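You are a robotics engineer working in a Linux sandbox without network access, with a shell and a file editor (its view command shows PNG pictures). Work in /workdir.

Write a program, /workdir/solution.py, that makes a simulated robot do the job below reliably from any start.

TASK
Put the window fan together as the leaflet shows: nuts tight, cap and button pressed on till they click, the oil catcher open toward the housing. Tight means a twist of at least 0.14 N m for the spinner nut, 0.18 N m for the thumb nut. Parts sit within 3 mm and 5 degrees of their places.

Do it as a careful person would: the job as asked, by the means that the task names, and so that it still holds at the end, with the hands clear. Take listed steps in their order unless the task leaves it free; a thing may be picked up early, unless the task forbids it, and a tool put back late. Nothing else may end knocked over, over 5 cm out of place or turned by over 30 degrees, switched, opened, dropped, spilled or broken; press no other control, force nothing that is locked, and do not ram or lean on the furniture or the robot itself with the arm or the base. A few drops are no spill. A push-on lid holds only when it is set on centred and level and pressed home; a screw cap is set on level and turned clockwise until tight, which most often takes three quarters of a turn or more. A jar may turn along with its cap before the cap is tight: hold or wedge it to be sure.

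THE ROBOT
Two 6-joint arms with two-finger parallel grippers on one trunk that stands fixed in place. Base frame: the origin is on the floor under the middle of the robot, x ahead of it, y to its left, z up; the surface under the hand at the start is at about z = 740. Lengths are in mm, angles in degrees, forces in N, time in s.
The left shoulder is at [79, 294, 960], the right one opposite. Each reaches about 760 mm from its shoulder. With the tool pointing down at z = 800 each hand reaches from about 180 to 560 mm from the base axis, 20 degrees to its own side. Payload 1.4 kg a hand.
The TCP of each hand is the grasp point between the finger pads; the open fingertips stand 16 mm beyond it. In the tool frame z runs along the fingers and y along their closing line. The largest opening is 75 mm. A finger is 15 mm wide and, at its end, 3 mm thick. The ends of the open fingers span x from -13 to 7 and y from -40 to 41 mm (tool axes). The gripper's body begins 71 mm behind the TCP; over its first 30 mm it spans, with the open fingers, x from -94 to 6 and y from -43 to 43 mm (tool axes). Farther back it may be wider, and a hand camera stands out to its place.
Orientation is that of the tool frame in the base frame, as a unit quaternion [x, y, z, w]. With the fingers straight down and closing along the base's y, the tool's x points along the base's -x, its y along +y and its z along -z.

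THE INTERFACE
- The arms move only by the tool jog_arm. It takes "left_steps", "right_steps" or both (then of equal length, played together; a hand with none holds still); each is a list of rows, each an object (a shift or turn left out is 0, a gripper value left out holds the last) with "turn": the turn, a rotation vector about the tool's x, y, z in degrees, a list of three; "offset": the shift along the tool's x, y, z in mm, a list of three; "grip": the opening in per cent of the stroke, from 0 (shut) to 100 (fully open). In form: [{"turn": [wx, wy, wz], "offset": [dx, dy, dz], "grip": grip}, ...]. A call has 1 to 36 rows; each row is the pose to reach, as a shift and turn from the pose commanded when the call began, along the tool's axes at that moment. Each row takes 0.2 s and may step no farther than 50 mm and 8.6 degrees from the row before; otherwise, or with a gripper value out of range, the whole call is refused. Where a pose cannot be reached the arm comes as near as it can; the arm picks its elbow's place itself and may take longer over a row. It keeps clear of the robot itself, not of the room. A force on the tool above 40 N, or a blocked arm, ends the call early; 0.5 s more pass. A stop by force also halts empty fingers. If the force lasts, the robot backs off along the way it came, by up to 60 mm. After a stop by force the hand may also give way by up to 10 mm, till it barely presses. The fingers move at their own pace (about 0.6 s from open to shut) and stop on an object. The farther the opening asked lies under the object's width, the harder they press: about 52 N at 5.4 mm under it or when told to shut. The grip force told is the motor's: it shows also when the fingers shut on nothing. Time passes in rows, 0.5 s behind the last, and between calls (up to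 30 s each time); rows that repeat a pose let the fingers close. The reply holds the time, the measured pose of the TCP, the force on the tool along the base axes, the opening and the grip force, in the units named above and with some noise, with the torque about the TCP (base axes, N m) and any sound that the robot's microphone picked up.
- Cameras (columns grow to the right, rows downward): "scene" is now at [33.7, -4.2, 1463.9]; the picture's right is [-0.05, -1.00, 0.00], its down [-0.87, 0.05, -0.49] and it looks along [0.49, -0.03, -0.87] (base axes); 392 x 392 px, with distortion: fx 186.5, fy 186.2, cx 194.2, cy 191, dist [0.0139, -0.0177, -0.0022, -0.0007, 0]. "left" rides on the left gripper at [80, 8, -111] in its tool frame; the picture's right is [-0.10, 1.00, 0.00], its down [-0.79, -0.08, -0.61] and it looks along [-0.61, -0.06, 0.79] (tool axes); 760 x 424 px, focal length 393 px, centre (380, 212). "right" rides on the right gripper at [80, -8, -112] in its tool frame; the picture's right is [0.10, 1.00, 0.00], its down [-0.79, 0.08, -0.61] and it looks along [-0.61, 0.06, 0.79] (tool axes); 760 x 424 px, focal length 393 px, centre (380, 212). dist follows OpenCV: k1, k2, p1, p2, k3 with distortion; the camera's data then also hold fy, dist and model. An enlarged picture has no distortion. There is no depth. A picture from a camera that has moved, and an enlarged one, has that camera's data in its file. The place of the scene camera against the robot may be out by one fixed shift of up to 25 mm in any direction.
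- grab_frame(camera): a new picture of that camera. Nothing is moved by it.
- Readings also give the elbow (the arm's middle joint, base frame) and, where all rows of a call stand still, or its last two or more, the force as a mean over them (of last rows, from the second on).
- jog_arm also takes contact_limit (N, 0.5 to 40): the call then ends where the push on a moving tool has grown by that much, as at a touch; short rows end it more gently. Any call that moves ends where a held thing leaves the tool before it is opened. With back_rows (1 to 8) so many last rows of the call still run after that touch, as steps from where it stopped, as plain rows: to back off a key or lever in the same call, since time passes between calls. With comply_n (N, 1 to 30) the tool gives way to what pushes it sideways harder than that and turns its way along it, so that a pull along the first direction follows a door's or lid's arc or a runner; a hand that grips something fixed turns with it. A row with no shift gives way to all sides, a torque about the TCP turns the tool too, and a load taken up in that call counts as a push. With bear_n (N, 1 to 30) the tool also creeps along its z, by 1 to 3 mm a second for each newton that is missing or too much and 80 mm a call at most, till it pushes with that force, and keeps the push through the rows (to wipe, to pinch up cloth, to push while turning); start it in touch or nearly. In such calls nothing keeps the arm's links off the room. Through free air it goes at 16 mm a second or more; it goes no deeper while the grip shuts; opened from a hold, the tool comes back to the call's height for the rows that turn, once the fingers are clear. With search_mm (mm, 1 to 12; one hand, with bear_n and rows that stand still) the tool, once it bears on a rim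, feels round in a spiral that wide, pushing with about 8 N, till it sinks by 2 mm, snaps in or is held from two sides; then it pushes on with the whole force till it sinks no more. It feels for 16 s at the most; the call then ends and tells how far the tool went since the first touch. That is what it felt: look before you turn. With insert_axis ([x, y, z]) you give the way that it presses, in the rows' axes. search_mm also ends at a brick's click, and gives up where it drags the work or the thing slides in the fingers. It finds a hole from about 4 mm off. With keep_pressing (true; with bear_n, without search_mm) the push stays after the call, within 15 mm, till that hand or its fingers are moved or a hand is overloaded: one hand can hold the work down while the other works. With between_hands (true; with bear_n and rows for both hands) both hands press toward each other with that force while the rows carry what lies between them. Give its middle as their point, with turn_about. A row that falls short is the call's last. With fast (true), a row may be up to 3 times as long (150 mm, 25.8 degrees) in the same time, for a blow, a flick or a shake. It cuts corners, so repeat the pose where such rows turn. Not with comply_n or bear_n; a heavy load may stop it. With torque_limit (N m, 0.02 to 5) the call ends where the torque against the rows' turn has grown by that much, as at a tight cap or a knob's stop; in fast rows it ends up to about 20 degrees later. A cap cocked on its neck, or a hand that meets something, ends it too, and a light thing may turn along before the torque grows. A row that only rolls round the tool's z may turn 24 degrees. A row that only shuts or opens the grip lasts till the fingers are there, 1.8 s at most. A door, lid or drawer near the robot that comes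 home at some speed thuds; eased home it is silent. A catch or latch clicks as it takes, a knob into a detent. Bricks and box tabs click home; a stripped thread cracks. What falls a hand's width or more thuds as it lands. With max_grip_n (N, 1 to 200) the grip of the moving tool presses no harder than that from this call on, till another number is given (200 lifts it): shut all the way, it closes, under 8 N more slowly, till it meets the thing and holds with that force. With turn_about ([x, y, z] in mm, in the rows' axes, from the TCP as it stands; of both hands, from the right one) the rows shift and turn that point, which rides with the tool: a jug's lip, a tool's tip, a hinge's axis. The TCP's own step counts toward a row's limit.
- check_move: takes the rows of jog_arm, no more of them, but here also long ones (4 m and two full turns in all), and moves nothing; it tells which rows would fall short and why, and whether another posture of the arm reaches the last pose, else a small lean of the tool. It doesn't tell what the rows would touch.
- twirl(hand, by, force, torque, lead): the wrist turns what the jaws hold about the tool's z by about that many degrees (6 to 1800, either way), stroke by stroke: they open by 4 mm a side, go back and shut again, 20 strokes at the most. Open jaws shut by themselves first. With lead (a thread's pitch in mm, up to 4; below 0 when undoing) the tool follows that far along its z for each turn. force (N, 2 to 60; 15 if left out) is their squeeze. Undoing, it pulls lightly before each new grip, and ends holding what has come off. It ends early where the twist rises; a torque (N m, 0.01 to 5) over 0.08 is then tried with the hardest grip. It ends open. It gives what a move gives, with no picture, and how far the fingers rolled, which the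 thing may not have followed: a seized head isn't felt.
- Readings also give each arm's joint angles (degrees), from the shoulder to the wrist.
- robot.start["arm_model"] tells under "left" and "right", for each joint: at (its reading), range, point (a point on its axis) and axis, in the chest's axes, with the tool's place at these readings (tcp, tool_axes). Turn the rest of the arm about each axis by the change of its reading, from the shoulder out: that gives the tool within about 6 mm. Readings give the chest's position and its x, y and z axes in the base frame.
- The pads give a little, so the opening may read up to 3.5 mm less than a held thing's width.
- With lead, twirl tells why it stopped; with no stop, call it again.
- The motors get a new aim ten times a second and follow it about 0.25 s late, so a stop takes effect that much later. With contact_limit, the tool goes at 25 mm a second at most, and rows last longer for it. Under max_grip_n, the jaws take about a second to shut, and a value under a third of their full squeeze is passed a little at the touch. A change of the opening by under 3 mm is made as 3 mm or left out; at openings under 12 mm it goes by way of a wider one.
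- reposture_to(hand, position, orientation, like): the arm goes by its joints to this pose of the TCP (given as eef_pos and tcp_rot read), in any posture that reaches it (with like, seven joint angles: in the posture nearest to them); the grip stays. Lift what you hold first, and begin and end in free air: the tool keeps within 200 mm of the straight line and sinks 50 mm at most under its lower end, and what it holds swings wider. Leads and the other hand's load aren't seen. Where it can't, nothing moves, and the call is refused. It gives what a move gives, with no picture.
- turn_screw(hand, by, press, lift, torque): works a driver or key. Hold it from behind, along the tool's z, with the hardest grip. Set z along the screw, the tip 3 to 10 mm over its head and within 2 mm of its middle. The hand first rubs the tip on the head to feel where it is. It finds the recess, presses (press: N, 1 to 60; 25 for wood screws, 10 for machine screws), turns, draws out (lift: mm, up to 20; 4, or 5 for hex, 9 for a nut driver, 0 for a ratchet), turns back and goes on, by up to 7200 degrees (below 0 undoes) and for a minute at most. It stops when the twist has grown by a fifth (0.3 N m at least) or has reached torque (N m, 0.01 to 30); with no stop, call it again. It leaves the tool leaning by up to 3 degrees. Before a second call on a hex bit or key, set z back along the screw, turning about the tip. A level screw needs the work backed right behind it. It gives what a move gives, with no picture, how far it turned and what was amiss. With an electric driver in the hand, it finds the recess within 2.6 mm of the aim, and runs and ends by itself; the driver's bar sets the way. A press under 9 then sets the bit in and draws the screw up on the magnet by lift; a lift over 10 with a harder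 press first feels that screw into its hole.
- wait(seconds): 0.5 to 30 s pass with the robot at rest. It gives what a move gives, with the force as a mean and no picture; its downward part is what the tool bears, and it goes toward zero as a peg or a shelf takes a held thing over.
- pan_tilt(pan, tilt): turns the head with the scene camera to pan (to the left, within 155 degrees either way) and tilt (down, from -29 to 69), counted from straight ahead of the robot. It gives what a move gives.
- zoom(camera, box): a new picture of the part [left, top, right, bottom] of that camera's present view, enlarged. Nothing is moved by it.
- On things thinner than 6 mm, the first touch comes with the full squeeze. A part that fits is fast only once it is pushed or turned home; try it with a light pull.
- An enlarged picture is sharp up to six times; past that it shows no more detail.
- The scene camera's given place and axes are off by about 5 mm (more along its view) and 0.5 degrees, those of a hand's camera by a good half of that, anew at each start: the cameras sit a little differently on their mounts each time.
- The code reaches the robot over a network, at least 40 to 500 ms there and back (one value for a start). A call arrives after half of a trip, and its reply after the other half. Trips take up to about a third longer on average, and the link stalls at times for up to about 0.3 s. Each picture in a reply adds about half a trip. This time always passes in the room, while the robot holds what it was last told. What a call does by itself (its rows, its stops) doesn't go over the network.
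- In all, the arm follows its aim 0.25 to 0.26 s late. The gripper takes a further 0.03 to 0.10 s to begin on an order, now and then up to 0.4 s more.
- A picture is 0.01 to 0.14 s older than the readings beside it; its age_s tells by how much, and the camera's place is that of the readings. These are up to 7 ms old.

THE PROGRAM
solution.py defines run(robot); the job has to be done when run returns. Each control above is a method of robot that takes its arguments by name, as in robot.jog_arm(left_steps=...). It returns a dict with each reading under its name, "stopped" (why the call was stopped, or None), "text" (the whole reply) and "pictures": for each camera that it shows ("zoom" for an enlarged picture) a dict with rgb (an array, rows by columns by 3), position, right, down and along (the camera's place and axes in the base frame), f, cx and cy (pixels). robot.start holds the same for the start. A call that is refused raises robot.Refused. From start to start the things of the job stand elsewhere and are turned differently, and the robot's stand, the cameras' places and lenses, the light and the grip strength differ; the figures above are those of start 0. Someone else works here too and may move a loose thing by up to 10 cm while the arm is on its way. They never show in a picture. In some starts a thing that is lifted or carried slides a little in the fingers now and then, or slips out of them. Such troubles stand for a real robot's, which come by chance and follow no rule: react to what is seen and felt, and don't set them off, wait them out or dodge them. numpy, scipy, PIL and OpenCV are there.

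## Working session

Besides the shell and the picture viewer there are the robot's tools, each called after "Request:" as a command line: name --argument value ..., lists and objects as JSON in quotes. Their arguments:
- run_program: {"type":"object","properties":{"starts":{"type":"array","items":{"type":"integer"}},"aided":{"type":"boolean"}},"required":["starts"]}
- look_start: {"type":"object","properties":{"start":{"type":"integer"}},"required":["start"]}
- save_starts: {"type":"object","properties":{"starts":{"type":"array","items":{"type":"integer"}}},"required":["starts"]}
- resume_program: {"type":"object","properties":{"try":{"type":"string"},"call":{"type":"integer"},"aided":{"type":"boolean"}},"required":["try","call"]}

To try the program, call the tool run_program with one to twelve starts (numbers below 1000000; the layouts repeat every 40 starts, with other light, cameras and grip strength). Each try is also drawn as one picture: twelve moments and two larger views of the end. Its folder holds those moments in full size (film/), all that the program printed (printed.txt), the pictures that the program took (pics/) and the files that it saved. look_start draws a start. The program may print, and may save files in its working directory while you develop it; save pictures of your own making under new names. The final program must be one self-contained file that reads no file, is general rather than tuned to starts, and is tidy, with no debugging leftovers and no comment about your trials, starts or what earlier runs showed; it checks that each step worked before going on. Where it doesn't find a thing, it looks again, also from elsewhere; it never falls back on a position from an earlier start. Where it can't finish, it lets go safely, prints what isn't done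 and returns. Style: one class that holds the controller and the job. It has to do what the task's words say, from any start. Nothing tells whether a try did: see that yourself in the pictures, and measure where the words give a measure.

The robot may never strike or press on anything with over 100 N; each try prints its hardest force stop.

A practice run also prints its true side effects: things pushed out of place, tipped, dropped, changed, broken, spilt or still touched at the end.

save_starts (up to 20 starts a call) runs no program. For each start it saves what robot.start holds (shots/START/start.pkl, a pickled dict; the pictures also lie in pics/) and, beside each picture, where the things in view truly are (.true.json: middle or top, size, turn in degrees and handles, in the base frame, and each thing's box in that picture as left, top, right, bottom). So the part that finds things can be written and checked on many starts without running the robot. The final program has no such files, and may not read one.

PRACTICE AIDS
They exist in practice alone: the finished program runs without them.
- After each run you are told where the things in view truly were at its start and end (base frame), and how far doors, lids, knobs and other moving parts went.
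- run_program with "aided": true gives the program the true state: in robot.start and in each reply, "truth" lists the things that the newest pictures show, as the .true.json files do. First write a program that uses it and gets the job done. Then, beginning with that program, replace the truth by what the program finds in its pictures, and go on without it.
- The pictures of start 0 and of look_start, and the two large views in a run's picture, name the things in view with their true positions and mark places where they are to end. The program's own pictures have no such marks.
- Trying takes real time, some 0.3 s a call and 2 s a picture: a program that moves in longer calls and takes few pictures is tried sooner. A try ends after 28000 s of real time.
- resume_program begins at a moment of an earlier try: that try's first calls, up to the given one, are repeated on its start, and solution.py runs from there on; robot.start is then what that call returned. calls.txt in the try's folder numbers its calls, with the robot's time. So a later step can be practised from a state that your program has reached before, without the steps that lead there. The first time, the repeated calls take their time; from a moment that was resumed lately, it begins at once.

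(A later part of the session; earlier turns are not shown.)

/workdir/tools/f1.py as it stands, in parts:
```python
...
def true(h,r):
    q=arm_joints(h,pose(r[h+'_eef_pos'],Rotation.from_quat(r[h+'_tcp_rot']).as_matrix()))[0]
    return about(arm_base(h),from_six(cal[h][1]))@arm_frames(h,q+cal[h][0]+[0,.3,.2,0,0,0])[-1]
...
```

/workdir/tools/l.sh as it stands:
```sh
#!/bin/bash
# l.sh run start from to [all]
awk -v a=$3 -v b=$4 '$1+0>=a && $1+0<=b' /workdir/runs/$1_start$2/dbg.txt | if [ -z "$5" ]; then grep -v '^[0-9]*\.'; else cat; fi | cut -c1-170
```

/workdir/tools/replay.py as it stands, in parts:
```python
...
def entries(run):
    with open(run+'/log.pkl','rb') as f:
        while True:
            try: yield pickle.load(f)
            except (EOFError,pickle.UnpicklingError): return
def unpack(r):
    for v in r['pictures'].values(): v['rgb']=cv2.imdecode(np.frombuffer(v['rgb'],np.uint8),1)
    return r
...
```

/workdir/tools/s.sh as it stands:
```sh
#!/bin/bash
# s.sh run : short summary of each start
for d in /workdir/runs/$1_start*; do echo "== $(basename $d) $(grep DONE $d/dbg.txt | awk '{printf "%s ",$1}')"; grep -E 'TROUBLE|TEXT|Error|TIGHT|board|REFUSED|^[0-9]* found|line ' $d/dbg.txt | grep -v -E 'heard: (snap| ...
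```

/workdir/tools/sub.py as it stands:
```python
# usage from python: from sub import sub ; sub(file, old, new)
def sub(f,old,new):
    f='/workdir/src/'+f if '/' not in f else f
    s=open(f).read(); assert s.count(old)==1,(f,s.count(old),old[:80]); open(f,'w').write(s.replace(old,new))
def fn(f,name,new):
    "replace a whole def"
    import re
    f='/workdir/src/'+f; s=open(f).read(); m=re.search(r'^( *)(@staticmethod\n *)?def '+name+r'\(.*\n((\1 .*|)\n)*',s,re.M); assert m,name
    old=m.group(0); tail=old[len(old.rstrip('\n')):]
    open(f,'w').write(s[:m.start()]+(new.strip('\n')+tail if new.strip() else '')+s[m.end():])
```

Request:
run_program --starts '[0,5,7,8,1,2,15]' --aided true

```text
start 0: the program ran to its end; ended at 2917 s after 1488 calls; force stops 0; side effects: none; picture: runs/013_start0/film.png
truly, at the start (base frame, mm): window fan housing middle [567.0, -35.0, 799.0], turned -84.0 degrees; brass spacer middle [263.0, 256.0, 746.0], turned -143.0 degrees; grease ring middle [681.0, 306.0, 776.0], turned -109.0 degrees; fan wheel middle [477.0, 181.0, 765.0], turned -90.0 degrees; red washer middle [674.0, 135.0, 760.0], turned -90.0 degrees; fan guard middle [589.0, -365.0, 780.0], turned 95.0 degrees; oil catcher middle [353.0, 356.0, 753.0], turned -93.0 degrees; spinner nut middle [364.0, -190.0, 753.0], turned 22.0 degrees; thumb nut middle [390.0, -240.0, 752.0], turned -101.0 degrees; thumb nut middle [414.0, -296.0, 758.0], turned 109.0 degrees; guard cap middle [342.0, -347.0, 746.0], turned 89.0 degrees; speed button middle [493.0, -197.0, 760.0], turned 70.0 degrees; fan wheel board middle [564.0, 240.0, 751.0], turned -90.0 degrees; fan guard board middle [564.0, -330.0, 745.0], turned -90.0 degrees
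truly, at the end (base frame, mm): window fan housing middle [459.0, -45.0, 799.0], turned -86.0 degrees; grease ring middle [478.0, -44.0, 796.0], turned -151.0 degrees; fan wheel middle [479.0, -46.0, 793.0], turned -146.0 degrees; fan guard middle [480.0, -45.0, 837.0], turned -86.0 degrees; oil catcher middle [359.0, -12.0, 775.0], turned -174.0 degrees; spinner nut middle [480.0, -44.0, 826.0], turned 107.0 degrees; thumb nut middle [403.0, -133.0, 854.0], turned 14.0 degrees; thumb nut middle [557.0, 45.0, 854.0], turned -174.0 degrees; guard cap middle [480.0, -45.0, 867.0], turned 162.0 degrees; speed button middle [353.0, -88.0, 786.0], turned -87.0 degrees
The fan is put together.

start 5: the program ran to its end; ended at 4998 s after 2514 calls; force stops 0; side effects: none; picture: runs/013_start5/film.png
truly, at the start (base frame, mm): window fan housing middle [568.0, -130.0, 799.0], turned -91.0 degrees; brass spacer middle [277.0, 51.0, 746.0], turned 39.0 degrees; grease ring middle [694.0, 208.0, 776.0], turned 165.0 degrees; fan wheel middle [444.0, 89.0, 765.0], turned 0.0 degrees; red washer middle [674.0, 35.0, 760.0], turned -90.0 degrees; fan guard middle [619.0, -410.0, 780.0], turned -90.0 degrees; oil catcher middle [414.0, 265.0, 775.0], turned 45.0 degrees; spinner nut middle [481.0, -280.0, 759.0], turned -103.0 degrees; thumb nut middle [353.0, -441.0, 748.0], turned 89.0 degrees; thumb nut middle [514.0, -554.0, 758.0], turned -75.0 degrees; guard cap middle [447.0, -393.0, 756.0], turned -60.0 degrees; speed button middle [359.0, -324.0, 750.0], turned -90.0 degrees; fan guard board middle [564.0, -430.0, 745.0], turned -90.0 degrees; fan wheel board middle [564.0, 140.0, 751.0], turned -90.0 degrees
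truly, at the end (base frame, mm): window fan housing middle [473.0, -138.0, 799.0], turned -93.0 degrees; brass spacer middle [494.0, -139.0, 772.0], turned -13.0 degrees; grease ring middle [494.0, -139.0, 796.0], turned 123.0 degrees; fan wheel middle [496.0, -139.0, 793.0], turned -11.0 degrees; red washer middle [495.0, -140.0, 810.0], turned -101.0 degrees; fan guard middle [495.0, -139.0, 837.0], turned -93.0 degrees; oil catcher middle [278.0, -18.0, 765.0], turned 43.0 degrees; spinner nut middle [494.0, -140.0, 826.0], turned 102.0 degrees; thumb nut middle [582.0, -61.0, 854.0], turned -149.0 degrees; thumb nut middle [407.0, -218.0, 854.0], turned 109.0 degrees; guard cap middle [495.0, -139.0, 867.0], turned -3.0 degrees; speed button middle [359.0, -324.0, 750.0], turned -90.0 degrees
Not done: oil catcher, speed button. With the first of these, the hand doesn't get to its place.

start 7: the program ran to its end; ended at 1918 s after 821 calls; force stops 0; side effects: none; picture: runs/013_start7/film.png
truly, at the start (base frame, mm): window fan housing middle [550.0, -77.0, 799.0], turned 87.0 degrees; brass spacer middle [274.0, 183.0, 746.0], turned 14.0 degrees; grease ring middle [629.0, 230.0, 776.0], turned -90.0 degrees; fan wheel middle [477.0, 131.0, 765.0], turned -90.0 degrees; red washer middle [674.0, 85.0, 760.0], turned -90.0 degrees; fan guard middle [619.0, -360.0, 780.0], turned -90.0 degrees; oil catcher middle [365.0, 56.0, 765.0], turned -167.0 degrees; spinner nut middle [409.0, -230.0, 759.0], turned -11.0 degrees; thumb nut middle [493.0, -442.0, 758.0], turned 1.0 degrees; thumb nut middle [375.0, -444.0, 753.0], turned -86.0 degrees; guard cap middle [323.0, -351.0, 746.0], turned 66.0 degrees; speed button middle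 [493.0, -383.0, 760.0], turned 150.0 degrees; fan guard board middle [564.0, -380.0, 745.0], turned -90.0 degrees; fan wheel board middle [564.0, 190.0, 751.0], turned -90.0 degrees
truly, at the end (base frame, mm): window fan housing middle [363.0, -96.0, 799.0], turned 87.0 degrees; grease ring middle [342.0, -96.0, 796.0], turned -160.0 degrees; fan wheel middle [343.0, -95.0, 793.0], turned -13.0 degrees; red washer middle [342.0, -95.0, 810.0], turned 172.0 degrees; fan guard middle [342.0, -95.0, 837.0], turned 87.0 degrees; oil catcher middle [459.0, -142.0, 775.0], turned 86.0 degrees; spinner nut middle [342.0, -96.0, 826.0], turned 44.0 degrees; thumb nut middle [255.0, -175.0, 854.0], turned -23.0 degrees; thumb nut middle [428.0, -16.0, 854.0], turned 59.0 degrees; guard cap middle [342.0, -95.0, 867.0], turned 45.0 degrees; speed button middle [472.0, -66.0, 786.0], turned -163.0 degrees
The fan is put together.

start 8: the program ran to its end; ended at 1082 s after 555 calls; force stops 0; side effects: none; picture: runs/013_start8/film.png
truly, at the start (base frame, mm): window fan housing middle [648.0, -34.0, 799.0], turned -88.0 degrees; brass spacer middle [523.0, 365.0, 756.0], turned 77.0 degrees; grease ring middle [771.0, 343.0, 776.0], turned 140.0 degrees; fan wheel middle [444.0, 207.0, 759.0], turned -141.0 degrees; red washer middle [776.0, 155.0, 760.0], turned -90.0 degrees; fan guard middle [723.0, -290.0, 780.0], turned -90.0 degrees; oil catcher middle [469.0, 358.0, 765.0], turned -129.0 degrees; spinner nut middle [482.0, -314.0, 753.0], turned -68.0 degrees; thumb nut middle [455.0, -231.0, 748.0], turned 90.0 degrees; thumb nut middle [450.0, -399.0, 748.0], turned 102.0 degrees; guard cap middle [546.0, -459.0, 753.0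], turned -23.0 degrees; speed button middle [575.0, -229.0, 760.0], turned 170.0 degrees
truly, at the end (base frame, mm): window fan housing middle [454.0, -21.0, 799.0], turned -85.0 degrees; grease ring middle [476.0, -21.0, 796.0], turned 79.0 degrees; fan wheel middle [475.0, -18.0, 793.0], turned 64.0 degrees; fan guard middle [723.0, -290.0, 780.0], turned -90.0 degrees; oil catcher middle [454.0, 357.0, 765.0], turned -118.0 degrees; spinner nut middle [482.0, -314.0, 753.0], turned -68.0 degrees; thumb nut middle [455.0, -231.0, 748.0], turned 90.0 degrees; thumb nut middle [450.0, -399.0, 748.0], turned 102.0 degrees; guard cap middle [546.0, -459.0, 753.0], turned -23.0 degrees; speed button middle [575.0, -229.0, 760.0], turned 170.0 degrees
Not done: red washer, spinner nut, fan guard, thumb nut, thumb nut, guard cap, oil catcher, speed button. With the first of these, it isn't where it was.

start 1: the program ran to its end; ended at 876 s after 378 calls; force stops 0; side effects: none; picture: runs/013_start1/film.png
truly, at the start (base frame, mm): window fan housing middle [544.0, -95.0, 799.0], turned -90.0 degrees; brass spacer middle [313.0, 276.0, 746.0], turned -175.0 degrees; grease ring middle [678.0, 275.0, 776.0], turned -90.0 degrees; fan wheel middle [428.0, 133.0, 765.0], turned -54.0 degrees; red washer middle [680.0, 89.0, 760.0], turned -89.0 degrees; fan guard middle [633.0, -357.0, 780.0], turned -89.0 degrees; oil catcher middle [484.0, 318.0, 775.0], turned -35.0 degrees; spinner nut middle [408.0, -236.0, 759.0], turned 111.0 degrees; thumb nut middle [482.0, -264.0, 758.0], turned -125.0 degrees; thumb nut middle [398.0, -412.0, 753.0], turned -82.0 degrees; guard cap middle [483.0, -409.0, 756.0], turned -155.0 degrees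; speed button middle [374.0, -506.0, 750.0], turned 176.0 degrees; fan guard board middle [578.0, -378.0, 745.0], turned -89.0 degrees
truly, at the end (base frame, mm): window fan housing middle [464.0, -93.0, 799.0], turned -90.0 degrees; brass spacer middle [485.0, -93.0, 772.0], turned -136.0 degrees; grease ring middle [483.0, -93.0, 796.0], turned -136.0 degrees; fan wheel middle [486.0, -94.0, 793.0], turned -74.0 degrees; red washer middle [680.0, 87.0, 762.0], turned -96.0 degrees; fan guard middle [633.0, -357.0, 780.0], turned -89.0 degrees; oil catcher middle [484.0, 318.0, 775.0], turned -35.0 degrees; spinner nut middle [408.0, -236.0, 759.0], turned 111.0 degrees; thumb nut middle [482.0, -264.0, 758.0], turned -125.0 degrees; thumb nut middle [398.0, -412.0, 753.0], turned -82.0 degrees; guard cap middle [483.0, -409.0, 756.0], turned -155.0 degrees; speed button middle [374.0, -506.0, 750.0], turned 176.0 degrees
Not done: red washer, spinner nut, fan guard, thumb nut, thumb nut, guard cap, oil catcher, speed button. With the first of these, it isn't where it was.

start 2: the program ran to its end; ended at 1293 s after 708 calls; force stops 1, the hardest at 40 N; side effects: none; picture: runs/013_start2/film.png
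truly, at the start (base frame, mm): window fan housing middle [550.0, 39.0, 799.0], turned -87.0 degrees; brass spacer middle [518.0, 224.0, 756.0], turned -169.0 degrees; grease ring middle [638.0, 456.0, 776.0], turned -172.0 degrees; fan wheel middle [376.0, 306.0, 762.0], turned 110.0 degrees; red washer middle [674.0, 235.0, 760.0], turned -90.0 degrees; fan guard middle [618.0, -357.0, 780.0], turned 133.0 degrees; oil catcher middle [476.0, 481.0, 775.0], turned -20.0 degrees; spinner nut middle [493.0, -117.0, 763.0], turned -136.0 degrees; thumb nut middle [390.0, -125.0, 752.0], turned -80.0 degrees; thumb nut middle [345.0, -186.0, 748.0], turned -69.0 degrees; guard cap middle [392.0, -243.0, 754.0], turned 69.0 degrees; speed button middle [370.0, -368.0, 750.0], turned 129.0 degrees; red lacquer tray middle [434.0, -685.0, 749.0], turned -90.0 degrees; fan guard board middle [564.0, -230.0, 745.0], turned -90.0 degrees; fan wheel board middle [564.0, 340.0, 751.0], turned -90.0 degrees
truly, at the end (base frame, mm): window fan housing middle [455.0, 52.0, 799.0], turned -86.0 degrees; grease ring middle [475.0, 52.0, 796.0], turned 125.0 degrees; fan wheel middle [475.0, 53.0, 793.0], turned 174.0 degrees; fan guard middle [602.0, -346.0, 780.0], turned 132.0 degrees; oil catcher middle [476.0, 481.0, 775.0], turned -20.0 degrees; spinner nut middle [476.0, 54.0, 826.0], turned -82.0 degrees; thumb nut middle [390.0, -125.0, 752.0], turned -80.0 degrees; thumb nut middle [345.0, -186.0, 748.0], turned -69.0 degrees; guard cap middle [392.0, -243.0, 754.0], turned 69.0 degrees; speed button middle [370.0, -368.0, 750.0], turned 129.0 degrees
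Not done: fan guard, thumb nut, thumb nut, guard cap, oil catcher, speed button. With the first of these, it isn't where it was.

start 15: the program ran to its end; ended at 1084 s after 588 calls; force stops 0; side effects: none; picture: runs/013_start15/film.png
truly, at the start (base frame, mm): window fan housing middle [594.0, -95.0, 799.0], turned -90.0 degrees; brass spacer middle [353.0, 147.0, 746.0], turned -49.0 degrees; grease ring middle [716.0, 237.0, 776.0], turned -175.0 degrees; fan wheel middle [477.0, 110.0, 765.0], turned 82.0 degrees; red washer middle [724.0, 85.0, 760.0], turned -90.0 degrees; fan guard middle [717.0, -465.0, 779.0], turned -87.0 degrees; oil catcher middle [549.0, 275.0, 775.0], turned -90.0 degrees; spinner nut middle [429.0, -474.0, 753.0], turned -130.0 degrees; thumb nut middle [408.0, -330.0, 748.0], turned -145.0 degrees; thumb nut middle [416.0, -262.0, 748.0], turned 71.0 degrees; guard cap middle [503.0, -488.0, 756.0], turned -146.0 degrees; speed button middle [564.0, -219.0, 752.0], turned 178.0 degrees; fan wheel board middle [614.0, 190.0, 751.0], turned -90.0 degrees
truly, at the end (base frame, mm): window fan housing middle [461.0, -93.0, 799.0], turned -90.0 degrees; grease ring middle [481.0, -93.0, 796.0], turned 145.0 degrees; fan wheel middle [482.0, -91.0, 793.0], turned 75.0 degrees; red washer middle [482.0, -93.0, 810.0], turned -111.0 degrees; fan guard middle [710.0, -460.0, 780.0], turned -87.0 degrees; oil catcher middle [541.0, 275.0, 775.0], turned -90.0 degrees; spinner nut middle [482.0, -93.0, 826.0], turned -60.0 degrees; thumb nut middle [408.0, -330.0, 748.0], turned -145.0 degrees; thumb nut middle [416.0, -262.0, 748.0], turned 71.0 degrees; guard cap middle [499.0, -485.0, 756.0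], turned -147.0 degrees; speed button middle [564.0, -219.0, 752.0], turned 178.0 degrees
Not done: fan guard, thumb nut, thumb nut, guard cap, oil catcher, speed button. With the first of these, it didn't come up well.
```

```bash
cd /workdir && tools/s.sh 013
```

```text
== 013_start0 185 217 261 291 424 453 653 786 812 1445 1485 
220 TROUBLE it isn't where it was
1148 TROUBLE it doesn't go on
1488 END T[-2,-1,0]/0 T[-2,0,0]/0 T[-1,-2,0]/0 T[-1,-2,0]/0 T[0,0,0]/0 T[0,-1,0]/0 T[0,0,-1]/0 T[0,-1,-1]/0 T[0,-1,0]/0 T[1,0,2]/90 T[-1,-1,0]/0 
== 013_start1 182 234 269 
19 found fan guard 0.29 [ 625.1 -360.6 780.7] tilt 1 dir 133 yaw 91.1 | err [-1.4 -0.6 0.7] tilt 0 yaw -89.0
87 TEXT ['stopped in row 6 (right hand): the held thing left the tool; the commanded pose is now the measured one']
138 TROUBLE the fan isn't where it was
193 TROUBLE the hand doesn't get to its place
196 TEXT ['left hand out of reach, approached as far as the arm can: row 18 (row 18: joint 4 at its end (1 is at the shoulder); short by 3.0 mm and 5.0 degrees)']
197 TROUBLE the arm was stopped on its way
284 TROUBLE it didn't come up well
295 TROUBLE it isn't where it was
315 TROUBLE it isn't where it was
328 found red washer 0.10 [681.8 84.9 752.5] tilt 0 dir -129 yaw -0.0 | err [ 8.1 0.9 -9.5] tilt 16 yaw -96.0
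335 TROUBLE it isn't where it was
348 found red washer 0.03 [674.2 83.9 760.5] tilt 0 dir -144 yaw -0.0 | err [ 0.5 -0. -1.5] tilt 16 yaw -96.0
353 TROUBLE it isn't where it was
366 found red washer 0.01 [681.3 84.8 752.5] tilt 0 dir -147 yaw 0.0 | err [ 7.7 0.8 -9.5] tilt 16 yaw -96.0
378 END T[0,0,0]/0 T[-2,0,0]/0 T[1,-1,0]/0 T[195,180,-48]/16 T[-77,-143,-66]/31 T[148,-264,-57]/0 T[-86,-254,-97]/0 T[80,-88,-97]/0 T[-2,-316,-110]/0 T[118,371,2]/0 T[18,-378,-36]/0 
== 013_start15 168 220 248 358 488 
20 found speed button 0.27 [ 556.8 -229. 749.9] tilt 0 dir -19 yaw 0.0 | err [-1.1 -1.6 -2.1] tilt 90 yaw 178.0
180 TROUBLE it didn't come up well
232 TIGHT travel -7.09 [22.76 16.3 ]
261 board 0.99 [33.47 -0.47] -0.13
281 board 0.91 [28.72 0.14] -0.18
495 TROUBLE it didn't come up well
512 TROUBLE it didn't come up well
528 TROUBLE it didn't come up well
543 TROUBLE it didn't come up well
561 TROUBLE it didn't come up well
577 TROUBLE it didn't come up well
588 END T[1,0,0]/0 T[-1,0,0]/0 T[0,2,0]/0 T[0,0,0]/0 T[0,0,0]/0 T[228,-367,-57]/6 T[-149,-252,-107]/0 T[17,-86,-107]/0 T[17,-392,-110]/0 T[178,328,2]/0 T[211,-91,-34]/90 
== 013_start2 172 205 230 499 628 
19 found fan guard 0.25 [ 613.8 -359.2 780. ] tilt 1 dir -177 yaw 132.5 | err [-1.8 1.4 0. ] tilt 0 yaw 133.0
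46 TROUBLE a hand's camera doesn't find the housing
234 TROUBLE it isn't where it was
461 TEXT ['stopped in row 3 (left hand): the force on the tool passed its limit at 40 N (the readings are from after the stop); the commanded pose is now the measured one
462 TROUBLE the arm was stopped on its way
471 TEXT ['stopped in row 9 (left hand): the arm was blocked; the commanded pose is now the measured one']
633 TROUBLE it isn't where it was
646 found fan guard 0.11 [ 613.8 -359.3 780. ] tilt 1 dir -179 yaw 132.5 | err [-1.8 1.3 0. ] tilt 0 yaw 133.0
653 TROUBLE it didn't come up well
664 TROUBLE it isn't where it was
677 found fan guard 0.03 [ 608.5 -357. 780. ] tilt 1 dir -179 yaw 132.5 | err [-2.1 0.6 0. ] tilt 0 yaw 133.0
688 TROUBLE it didn't come up well
697 TEXT ['stopped in row 6 (right hand): the arm was blocked; the commanded pose is now the measured one']
698 TROUBLE the arm was stopped on its way
708 END T[0,1,0]/0 T[-1,-1,0]/0 T[-1,0,0]/0 T[0,1,0]/0 T[0,1,0]/0 T[126,-399,-57]/0 T[-163,-267,-103]/47 T[-9,-90,-103]/47 T[-84,-296,-112]/27 T[122,396,2]/0 T[20,-378,-36]/0 
== 013_start5 163 197 258 342 542 570 766 891 917 
113 found spinner nut 0.29 [ 473. -279.8 753.4] tilt 0 dir -74 yaw -0.0 | err [ 3.8 -5.1 -5.6] tilt 30 yaw -103.0
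268 TROUBLE it didn't come up well
270 TEXT ['stopped in row 4 (left hand): the arm was blocked (hand on something outside); the commanded pose is now the measured one']
275 TEXT ['stopped in row 19 (left hand): the arm was blocked; the commanded pose is now the measured one']
276 TROUBLE the arm was stopped on its way
286 found spinner nut 0.29 [ 473. -279.8 753.4] tilt 0 dir -70 yaw -0.0 | err [ 3.8 -5.2 -5.6] tilt 30 yaw -103.0
291 TROUBLE it isn't where it was
304 found spinner nut 0.26 [ 473. -279.7 753.4] tilt 0 dir -49 yaw 0.0 | err [ 3.9 -5. -5.6] tilt 30 yaw -103.0
304 found red washer 0.28 [650. 51.2 760.5] tilt 0 dir 168 yaw -0.0 | err [-4. 0.3 3.5] tilt 20 yaw -88.0
483 TROUBLE the fingers missed it
507 TROUBLE the fingers missed it
517 TROUBLE the fingers missed it
733 TEXT ['stopped in row 8 (right hand): the held thing left the tool; the commanded pose is now the measured one']
1231 TROUBLE it doesn't go on
2514 END T[0,0,0]/0 T[0,0,0]/0 T[2,0,0]/0 T[1,-1,0]/0 T[0,-1,0]/0 T[1,0,0]/0 T[1,0,-1]/0 T[0,-1,-1]/0 T[1,0,0]/0 T[-99,75,-8]/0 T[-4,-157,-36]/0 
== 013_start7 132 160 201 243 385 411 548 724 750 790 818 
16 found housing 0.27 [552.4 -84.6 804.5] tilt 0 dir -31 yaw 85.7 | err [ 2.4 -7.6 5.5] tilt 0 yaw 87.0
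20 found fan guard 0.28 [ 631.5 -371.8 780.5] tilt 1 dir 132 yaw 89.9 | err [-2.1 -0.1 0.5] tilt 0 yaw -90.0
256 TROUBLE it didn't come up well
666 TROUBLE the fingers missed it
676 TEXT ['stopped in row 1 (right hand): the held thing left the tool; the commanded pose is now the measured one']
677 TROUBLE the arm was stopped on its way
821 END T[-1,0,0]/0 T[0,-1,0]/0 T[1,0,0]/0 T[0,0,0]/0 T[0,-1,0]/0 T[0,0,0]/0 T[0,-2,-1]/0 T[-1,1,-1]/0 T[0,0,0]/0 T[0,-1,2]/0 T[-1,1,0]/0 
== 013_start8 174 281 319 
15 found housing 0.28 [633.3 -24.2 804.5] tilt 0 dir 48 yaw -89.0 | err [-14.7 9.8 5.5] tilt 0 yaw -88.0
181 TROUBLE it didn't come up well
197 TROUBLE it didn't come up well
212 TROUBLE it didn't come up well
227 TROUBLE it didn't come up well
332 board 0.92 [32.02 -0.13] 0.07
352 board 0.83 [28.08 -0.16] -0.01
372 board 0.94 [32.21 -0.29] -0.05
392 board 0.94 [33.6 -0.15] -0.05
412 board 0.90 [33.44 -0.07] -0.05
432 board 0.89 [29.85 -0.1 ] -0.03
448 TROUBLE the hand doesn't get to its place
461 board 0.93 [33.97 0.03] -0.06
481 board 0.95 [33.3 -0.25] -0.02
555 END T[0,0,0]/0 T[1,-2,0]/0 T[0,1,0]/0 T[39,-54,-58]/0 T[7,-295,-72]/0 T[248,-271,-57]/0 T[-95,-302,-107]/0 T[55,-122,-107]/0 T[71,-440,-114]/25 T[102,347,-8]/0 T[226,-164,-26]/0 
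```

```bash
cd /workdir && ls -l --time-style=+%H:%M runs/013_start*/dbg.txt | awk '{print $6,$7}'; for s in 0 5 7; do ls -l --time-style=+%H:%M runs/013_start$s/o*.jpg | awk '{print $6,$7}' | sed 's#runs/013_start./o##; s/_.*//' | awk 'NR%22==1' | tr '\n' '|'; echo; grep DONE runs/013_start$s/dbg.txt | awk '{printf "%s:%s ",$1,$NF}'; echo; done
```

```text
09:10 runs/013_start0/dbg.txt
07:40 runs/013_start1/dbg.txt
07:49 runs/013_start15/dbg.txt
07:57 runs/013_start2/dbg.txt
10:34 runs/013_start5/dbg.txt
08:14 runs/013_start7/dbg.txt
07:45 runs/013_start8/dbg.txt
07:27 0017|07:32 0143|07:35 0242|07:38 0324|07:48 0509|08:06 0802|08:21 0965|08:41 1171|09:04 1398|
185:374.50 217:438.10 261:512.40 291:560.50 424:825.90 453:877.00 653:1266.30 786:1549.00 812:1591.00 1445:2841.40 1485:2905.80 
07:26 0017|07:31 0130|07:35 0242|07:40 0376|07:52 0558|08:04 0794|08:13 0951|08:38 1175|08:58 1370|09:14 1580|09:39 1825|09:56 2019|10:10 2221|10:30 2433|
163:336.50 197:402.50 258:524.90 342:699.70 542:1120.50 570:1162.70 766:1527.50 891:1779.00 917:1817.90 
07:27 0017|07:31 0099|07:36 0204|07:40 0289|07:58 0548|08:10 0732|08:13 0802|
132:335.10 160:394.90 201:489.40 243:569.30 385:914.60 411:970.20 548:1292.40 724:1702.70 750:1752.80 790:1853.20 818:1905.80 
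```

```bash
cd /workdir && tools/l.sh 013 0 812 880 | cut -c1-140; echo; tools/l.sh 013 0 1425 1445| cut -c1-140; echo; tools/l.sh 013 7 750 790| cut -c1-140
```

```text
812  seat using 0.86 80 [0.6 -1.3 -0.2 -0.1] guard 0.85 511 [0.9 -1.7 -0.9 -0.2] part 0.97 [0.8 -0.6 1. -1.4 -2.5 -0. ]
812  gap [0.6 -0.3 0.9] 3.62 T[0,0,0]/0/162
812 DONE guard cap T[0,0,0]/0/162 t 1591.00
812 plan oil catcher 14.42 direct inf pick 0.85 place 3.17 False
812   way left [11. 0. 13.] -35 [-18. 39. 126. 24. -32. 74.] [-42. 23. 150. -39. 38. 33.]
817 inspect oil catcher 0.89 [354.4 350.7 754.7] tilt 3 dir 176 yaw -3.5 | err [2.5 2.2 1.7] tilt 90 yaw -93.0
820  gripped 49.90 [-0.2 2. 0.8 -0.3 0.2 0.1]
822 held oil catcher 0.94 [0.13 -0.02 -0.85 1.99 -1.06 1.4 ] 49.90
828 plan oil catcher 6.18 direct 6.18 pick 1.72 place 3.17 True
828   way right [-11. 0. 13.] 125 [50. 23. 130. 0. -20. -31.] [50. 30. 117. 9. 23. 42.]
835 inspect oil catcher 0.89 [260.7 -0.7 765.7] tilt 92 dir 88 yaw -1.9 | err [-1. 1.2 0.7] tilt 90 yaw -91.0
838  gripped 49.20 [0.7 0.7 0.9 -0.1 -0.1 -0. ]
840 held oil catcher 0.98 [1.19 0.17 -0.48 -0.37 -2.16 0.29] 49.20
841 watch 0.97 [453.7 -53.8 804.5] tilt 0 dir -168 yaw -86.4 | err [-0.6 0.3 5.5] tilt 0 yaw -86.0
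844  seat using 0.84 306 [-0.7 0.2 0.3 -0.1] guard 0.79 573 [0.3 -0.5 -1.2 -0.1] part 0.93 [0. -0.1 -0.4 0.7 0.3 0.4]
847  seat using 0.79 299 [-0.5 -0.1 0.4 -0.2] guard 0.83 443 [1. -1.3 -1.3 0.1] part 0.99 [0.1 0. -0.1 -0.4 0.1 -0.2]
849   lower 21.08 20.34 [1. -20.4 -1.4 -0.1 0.1 0. ] T[-1,-1,20]/90/-122
850   lower 9.08 8.47 [1.1 -8.5 -1.4 -0.1 0. -0.1] T[-1,-1,8]/90/28
851   lower -1.80 2.12 [-0.1 -2.1 -0.1 0.1 0. -0. ] T[0,0,2]/90/-168
852   lower -3.80 1.97 [-0.2 -1.9 0.3 0.3 0.1 -0.1] T[0,0,2]/90/-173
854   jiggle 2.15 [-0.2 -2. 0.2 0.4 -0. -0. ] T[0,0,2]/90/-175
856   jiggle 2.17 [-0.4 -2.1 0.5 0.4 -0.1 -0. ] T[0,0,2]/90/-168
858   jiggle 2.34 [-0.6 -2.3 0.7 0.3 -0.1 -0.2] T[1,0,2]/90/-175
860   jiggle 1.45 [-0.3 -1.4 0.2 0.3 -0.1 -0.1] T[0,0,2]/90/-165
861   lower -5.16 1.69 [-0.4 -1.6 0.4 0.4 -0. 0. ] T[0,0,2]/90/-173
863   jiggle 1.74 [-0.6 -1.6 0.1 0.5 -0.1 0.1] T[0,0,2]/90/-160
865   jiggle 1.84 [-0.7 -1.7 0.1 0.4 0. 0. ] T[1,0,2]/90/-158
869  seat using 0.82 302 [-0.5 -0.1 0.1 -0.2] guard 0.77 498 [-1.9 0. -0.8 0.1] part 0.99 [-0. -0. -0. 0.1 0.1 -0. ]
874   lower 20.16 21.85 [0.1 -21.8 0.2 0. 0. 0.1] T[1,0,21]/90/-105
875   lower 15.16 17.97 [0.1 -18. 0.4 0. 0. 0.1] T[1,0,17]/90/-102
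876   lower 3.16 6.02 [0.3 -6. 0.2 0. 0.1 0.1] T[1,0,5]/90/-101
877   lower -1.80 2.49 [0.2 -2.5 0.4 0.1 0.1 0.2] T[1,0,2]/90/-107
878   lower -3.80 2.39 [0.2 -2.4 0.3 0.1 0.1 0.2] T[1,0,2]/90/-108
880   jiggle 2.21 [0.1 -2.2 0.4 0.1 -0.2 0.2] T[0,0,2]/90/-117

1429   lower 21.78 23.19 [1.2 -23.2 0.4 0. -0. -0.2] T[-1,-3,24]/90/-86
1430   lower 16.78 23.26 [0.8 -23.2 0.8 0.1 -0.1 -0.2] T[0,-3,24]/90/-133
1432   jiggle 21.99 [-1.2 -21.9 2.6 0.4 0.2 0.4] T[0,0,22]/89/-116
1433   lower 12.76 14.38 [0.4 -14.3 1.1 0.2 0.2 0.1] T[-1,-1,15]/90/-108
1434   lower 0.76 1.91 [0.3 -1.9 1.4 -0.1 0.2 -0.2] T[-1,-1,3]/90/-28
1435   lower -1.80 1.32 [0.4 -1.3 1.3 -0.1 0.2 -0.2] T[-1,-1,2]/90/-78
1436   lower -3.80 1.23 [0.3 -1.3 1.4 -0.1 0.2 -0.1] T[0,-1,2]/90/-90
1438   jiggle 1.39 [-1.5 -1.3 3.2 0.4 0.1 0.3] T[1,0,2]/90/-115
1440   jiggle 1.12 [-1.3 -1. 3.2 0.4 0.2 0.3] T[1,0,2]/89/-112
1445  seat using 0.80 303 [0.3 0.6 0. -0.5] guard 0.84 371 [-1.1 -0.8 -1.2 0.5] part 0.89 [-0.7 1.1 1.2 -0.4 0.4 0.4]
1445  gap [0.6 0.4 2.8] 0.43 T[1,0,2]/90/-175
1445 DONE oil catcher T[1,0,2]/90/-175 t 2841.40
1445 plan speed button 4.16 direct 4.16 pick 1.25 place 2.67 True
1445   way right [0. 0. 9.] 0 [7. 54. 77. 51. -2. 79.] [42. 32. 109. 41. -2. -90.]

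750  seat using 0.94 68 [-1.8 0.6 -0.3 0.2] guard 0.89 502 [-1. 1.5 -1. 0. ] part 0.92 [-0.7 0.4 1.9 -0.5 1. -0. ]
750  gap [0.3 -0.2 -0.5] 1.37 T[0,0,0]/0/45
750 DONE guard cap T[0,0,0]/0/45 t 1752.80
750 plan oil catcher 6.48 direct inf pick 1.86 place 1.09 False
750   way left [11. 0. 13.] -70 [-37. 30. 115. 17. 14. 37.] [-30. 19. 132. 10. 7. 12.]
755 inspect oil catcher 0.93 [379.3 44.7 765.4] tilt 91 dir -77 yaw -94.5 | err [0.5 0.8 0.4] tilt 0 yaw -167.0
755 plan oil catcher 2.75 direct 2.75 pick 1.62 place 1.09 True
755   way right [11. 0. 13.] -90 [55. 59. 61. 58. 1. -49.] [21. 52. 73. 54. 2. 23.]
762 inspect oil catcher 0.94 [378.4 44.5 764.7] tilt 89 dir -77 yaw 68.7 | err [-0.4 0.6 -0.3] tilt 0 yaw -167.0
765  gripped 49.20 [-0.5 1.1 0. 0. 0.3 -0.2]
767 held oil catcher 0.90 [0.21 0.04 -0.52 0.62 -0.15 -0.13] 49.20
768 watch 0.44 [ 376.2 -107.5 804.5] tilt 0 dir 166 yaw 87.3 | err [-0.9 0.6 5.5] tilt 0 yaw 87.0
773  seat using 0.87 120 [-0.4 0.4 -0.3 -0. ] guard 0.94 179 [0.1 0.5 -1.4 -0.1] part 0.85 [-0.3 -0.1 0.8 -1.3 1.4 -0.8]
776  seat using 0.89 86 [0.5 -0.4 -0.1 -0. ] guard 0.95 139 [0.7 -0. -1.2 -0.1] part 0.94 [-0.5 -0.1 0.6 0.4 -0.7 0.3]
781   lower 20.85 23.66 [23.6 -1.4 1.7 -0. 0.4 0.1] T[-1,-2,25]/1/87
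782   lower 15.85 20.74 [20.7 -0.9 1. -0. 0.3 0. ] T[0,-1,22]/2/87
783   lower 3.85 8.75 [8.7 -0.6 1.2 -0. 0.4 -0.1] T[0,0,10]/1/87
784   lower -1.80 2.95 [2.9 -0.7 1.4 -0. 0.3 -0.1] T[0,0,4]/1/87
785   lower -3.80 1.08 [1. -0.7 1.5 -0.1 0.4 -0.1] T[0,0,2]/1/87
790  seat using 0.85 72 [-1.1 -0.6 1.1 -0.5] guard 0.95 135 [-0.7 -0. -1. 0. ] part 0.98 [1.7 -0.2 -3. 0.7 1.4 -0. ]
790  gap [1.7 -0.8 -2.7] 1.93 T[0,-1,2]/0/86
790 DONE oil catcher T[0,-1,2]/0/86 t 1853.20
790 plan speed button 3.75 direct 3.75 pick 1.18 place 2.50 True
790   way right [0. 0. 9.] 0 [-16. 50. 83. 46. 2. 74.] [26. 57. 64. 58. 2. 68.]
```

```bash
cd /workdir && cat > tools/raw.py <<'E'
# raw.py out cols scale run:start:call ... : montage of raw pictures from logs
import sys; sys.path.insert(0,'/workdir/tools')
from replay import *
out,cols,sc=sys.argv[1],int(sys.argv[2]),float(sys.argv[3]); want=[a.split(':') for a in sys.argv[4:]]; got={}
for run,st in {tuple(w[:2]) for w in want}:
    ns={int(w[2]) for w in want if w[:2]==[run,st]}
    for n,(name,kw,r) in enumerate(entries(f'/workdir/runs/{run}_start{st}')):
        if n in ns:
            im=list(unpack(r)['pictures'].values())[0]['rgb'][...,::-1]; c=np.zeros((424,760,3),np.uint8); c[:im.shape[0],:im.shape[1]]=im; got[run,st,str(n)]=cv2.resize(c,None,fx=sc,fy=sc,interpolation=cv2.INTER_AREA)
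        if n>=max(ns): break
ims=[got[tuple(w)] for w in want]; ims+=[ims[0]*0]*(-len(ims)%cols)
cv2.imwrite(out,np.vstack([np.hstack(ims[k:k+cols]) for k in range(0,len(ims),cols)]))
E
python tools/raw.py tmp/m.jpg 3 0.66 013:0:817 013:0:835 013:0:1445 013:7:755 013:7:762 013:7:790; python - <<'E'
import json,glob
for s in (0,5,13,17):
    t=json.load(open(glob.glob(f'/workdir/shots/{s}/pics/*scene*.true.json')[0])); t=t if isinstance(t,list) else t['things']
    print([x for x in t if 'catcher' in x['name']])
E
```

```text
[{'name': 'oil catcher', 'centre': [353.0, 356.0, 753.0], 'size': [50.0, 26.0, 50.0], 'yaw': -93.0, 'tilt': 90, 'foot_top_z': [740.0, 766.0], 'box': [95, 207, 111, 220]}]
[{'name': 'oil catcher', 'centre': [414.0, 265.0, 775.0], 'size': [50.0, 26.0, 50.0], 'yaw': 45.0, 'tilt': 0, 'foot_top_z': [750.0, 800.0], 'box': [95, 199, 111, 215]}]
[{'name': 'oil catcher', 'centre': [497.0, 374.0, 753.0], 'size': [50.0, 26.0, 50.0], 'yaw': -9.0, 'tilt': 90, 'foot_top_z': [740.0, 766.0], 'box': [70, 220, 83, 235]}]
[{'name': 'oil catcher', 'centre': [447.0, 401.0, 771.0], 'size': [50.0, 26.0, 50.0], 'yaw': 47.0, 'tilt': 15, 'foot_top_z': [740.0, 802.0], 'box': [92, 211, 108, 225]}]
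```

View /workdir/tmp/m.jpg

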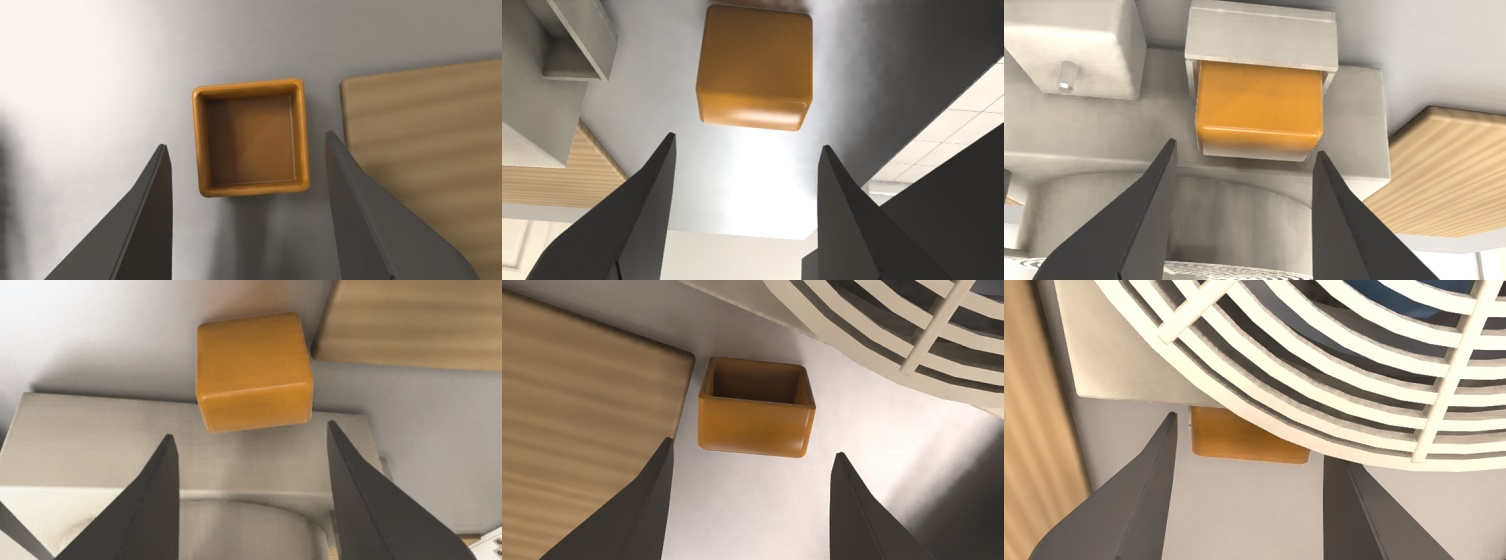

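```bash
cd /workdir && tools/l.sh 013 1 269 296 all| cut -c1-140; echo; tools/l.sh 013 5 258 277 all| cut -c1-140; echo; tools/l.sh 013 15 488 496 all| cut -c1-140;  echo; tools/l.sh 013 8 174 182 all| cut -c1-140; echo; tools/l.sh 013 2 628 634 all | cut -c1-140;  tools/l.sh 013 2 647 654 all | cut -c1-140
```

```text
269  seat using 0.93 157 [0.3 -0.1 0.4 0.1] part 0.95 [0.2 -0.1 0.3 0.7 -0.3 -0. ]
269  gap [-1.7 -0.8 1.3] 0.18 T[1,-1,0]/0/-74
269 DONE fan wheel T[1,-1,0]/0/-74 t 604.00
269 plan red washer 12.09 direct 12.09 pick 5.82 place 2.34 True
269   way left [0. 0. 9.] 40 [-19. 76. 39. 23. 0. 1.] [-45. 47. 80. 10. -3. -3.]
276.   options 0/-164:54,0.97 96/157:14,0.56 1/78:13,0.52
276 inspect red washer 0.97 [676.8 84.8 761.4] tilt 0 dir -164 yaw -0.0 | err [ 3.2 -1.1 1.4] tilt 0 yaw -89.0
277.   settle 3.44 [-0.17 -1.1 1.59 -1.57 -0.16 -0.02]
278.   settle 3.48 [-0.04 -0.18 -0.53 0.06 0.09 -0.01]
279.   settle 1.22 [0.03 -0.09 -0.53 0.64 0.1 -0.01]
280.   settle 5.54 [0.07 0.86 -0.1 0.45 0.19 0.04]
281.   settle 1.02 [0.08 0.59 -1.1 0.6 0.19 0.19]
282  gripped 24.00 [2.1 -0.3 -0. -0.1 0. 0.2]
284 held red washer 0.45 [-2.04 0. 1.1 0.33 17.51 -0.52] 24.00
284 TROUBLE it didn't come up well
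292 plan red washer 10.61 direct 10.61 pick 3.60 place 2.34 True
292   way left [0. 0. 9.] 40 [-20. 74. 39. 25. -0. 1.] [-45. 47. 80. 10. -3. -3.]
295.   options 98/158:12,0.49 99/163:11,0.48 82/-25:10,0.44
295 inspect red washer 0.49 NONE
295 TROUBLE it isn't where it was

258  seat using 0.88 156 [-0.3 0.7 0.2 0.1] part 0.95 [-0.3 -0.3 0.6 0.2 0.5 -0. ]
258  gap [0.4 0.5 1.7] 0.10 T[2,2,0]/0/-10
258 DONE fan wheel T[2,2,0]/0/-10 t 524.90
258 plan red washer 12.20 direct 12.20 pick 4.69 place 2.31 True
258   way left [0. 0. 9.] 45 [-24. 80. 31. 26. -5. -6.] [-45. 57. 67. 14. 3. 2.]
263.   options 1/-33:65,0.99 1/-34:64,0.99 0/-40:64,0.98
263 inspect red washer 0.99 [662.6 41.3 756.4] tilt 1 dir -33 yaw 0.0 | err [-0.3 1.4 -3.6] tilt 0 yaw -90.0
264.   settle 3.54 [0.08 -0.41 1.63 -0.6 0.03 0.15]
265.   settle 0.74 [-0.01 0.15 -0.41 0.52 0.03 0.15]
266.   settle 1.86 [-0.04 1.32 -1.9 0.94 0.02 -0.19]
267  gripped 24.50 [-2. 0.6 0.2 -0. -0.5 0.1]
268 TROUBLE it didn't come up well
270 TEXT ['stopped in row 4 (left hand): the arm was blocked (hand on something outside); the commanded pose is now the measured one']
275 TEXT ['stopped in row 19 (left hand): the arm was blocked; the commanded pose is now the measured one']
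276 TROUBLE the arm was stopped on its way

488  seat using 1.00 101 [-0.1 0.2 0.1 -0.1] part 0.88 [-1.5 -0.2 3.1 0. 0.7 -0. ]
488  gap [-0.6 -0.2 1.5] 0.57 T[0,0,0]/0/-60
488 DONE spinner nut T[0,0,0]/0/-60 t 919.60
488 plan fan guard 12.41 direct 12.41 pick 6.13 place 2.15 True
488   way right [0. 0. 50.] 55 [-12. 74. 40. 19. 11. 13.] [39. 34. 99. 22. 50. 58.]
491.   options 5/-45:124,0.81
491 inspect fan guard 0.81 [ 711.7 -472. 779.1] tilt 5 dir -45 yaw 92.8 | err [0.7 1.4 0.1] tilt 6 yaw -87.0
492.   settle 2.24 [0.09 0.49 0.01 -0.21 0.1 -0.11]
493.   settle 1.13 [0.05 0.37 -1.09 0.73 0.04 -0.07]
494  gripped 38.60 [0.9 -0.4 1.2 0. 0.1 0.1]
495 TROUBLE it didn't come up well

174  seat using 0.78 320 [-0.2 0.2 0. 0. ] part 0.95 [0. -0.3 -0.2 -0.4 0.5 -0. ]
174  gap [-0.1 -0.3 -0.6] 0.34 T[0,0,0]/0/20
174 DONE brass spacer T[0,0,0]/0/20 t 351.10
174 plan grease ring 11.79 direct 11.79 pick 5.74 place 1.76 True
174   way left [0. 78.1 51. ] 55 [5. 72. 46. 11. -20. -17.] [-44. 33. 112. 1. -44. -47.]
177.   options 1/-105:108,0.95
177 inspect grease ring 0.95 [780. 349.6 777.6] tilt 1 dir -105 yaw -0.0 | err [4.2 0.8 1.6] tilt 0 yaw 140.0
178.   settle 0.90 [0. 0.09 -0.15 0.39 0.12 0.04]
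179.   settle 1.88 [0.01 0.6 -0.4 0.15 0.12 0.04]
180  gripped 1.90 [-2.5 -0.5 -0.6 -0. -0.2 -0.1]
181 TROUBLE it didn't come up well

628  seat using 0.88 246 [0.3 -0.8 0.1 -0.2] part 0.85 [-0.6 -0.5 3.1 -0.3 0.7 -0. ]
628  gap [-0.5 -0. 2.1] 0.68 T[0,1,0]/0/-82
628 DONE spinner nut T[0,1,0]/0/-82 t 1156.10
628 plan fan guard 8.16 direct 8.16 pick 3.47 place 1.86 True
628   way right [0. 0. 50.] 35 [-10. 63. 52. 43. -25. -34.] [43. 57. 50. 56. 23. 46.]
633.   options 2/39:33,0.53
633 inspect fan guard 0.53 NONE
633 TROUBLE it isn't where it was
649.   options 1/29:55,0.57
649 inspect fan guard 0.57 [ 611. -367. 779.6] tilt 1 dir 29 yaw 133.3 | err [-4.6 -6.3 -0.4] tilt 0 yaw 133.0
650.   settle 1.56 [0.03 0.11 0.41 -0.31 -0.13 -0.08]
651.   settle 1.87 [0.08 -0.25 -0.05 -0.1 0.06 0.29]
652  gripped 38.40 [2.1 -0.7 2.4 -0.2 0.2 -0.1]
653 TROUBLE it didn't come up well
```

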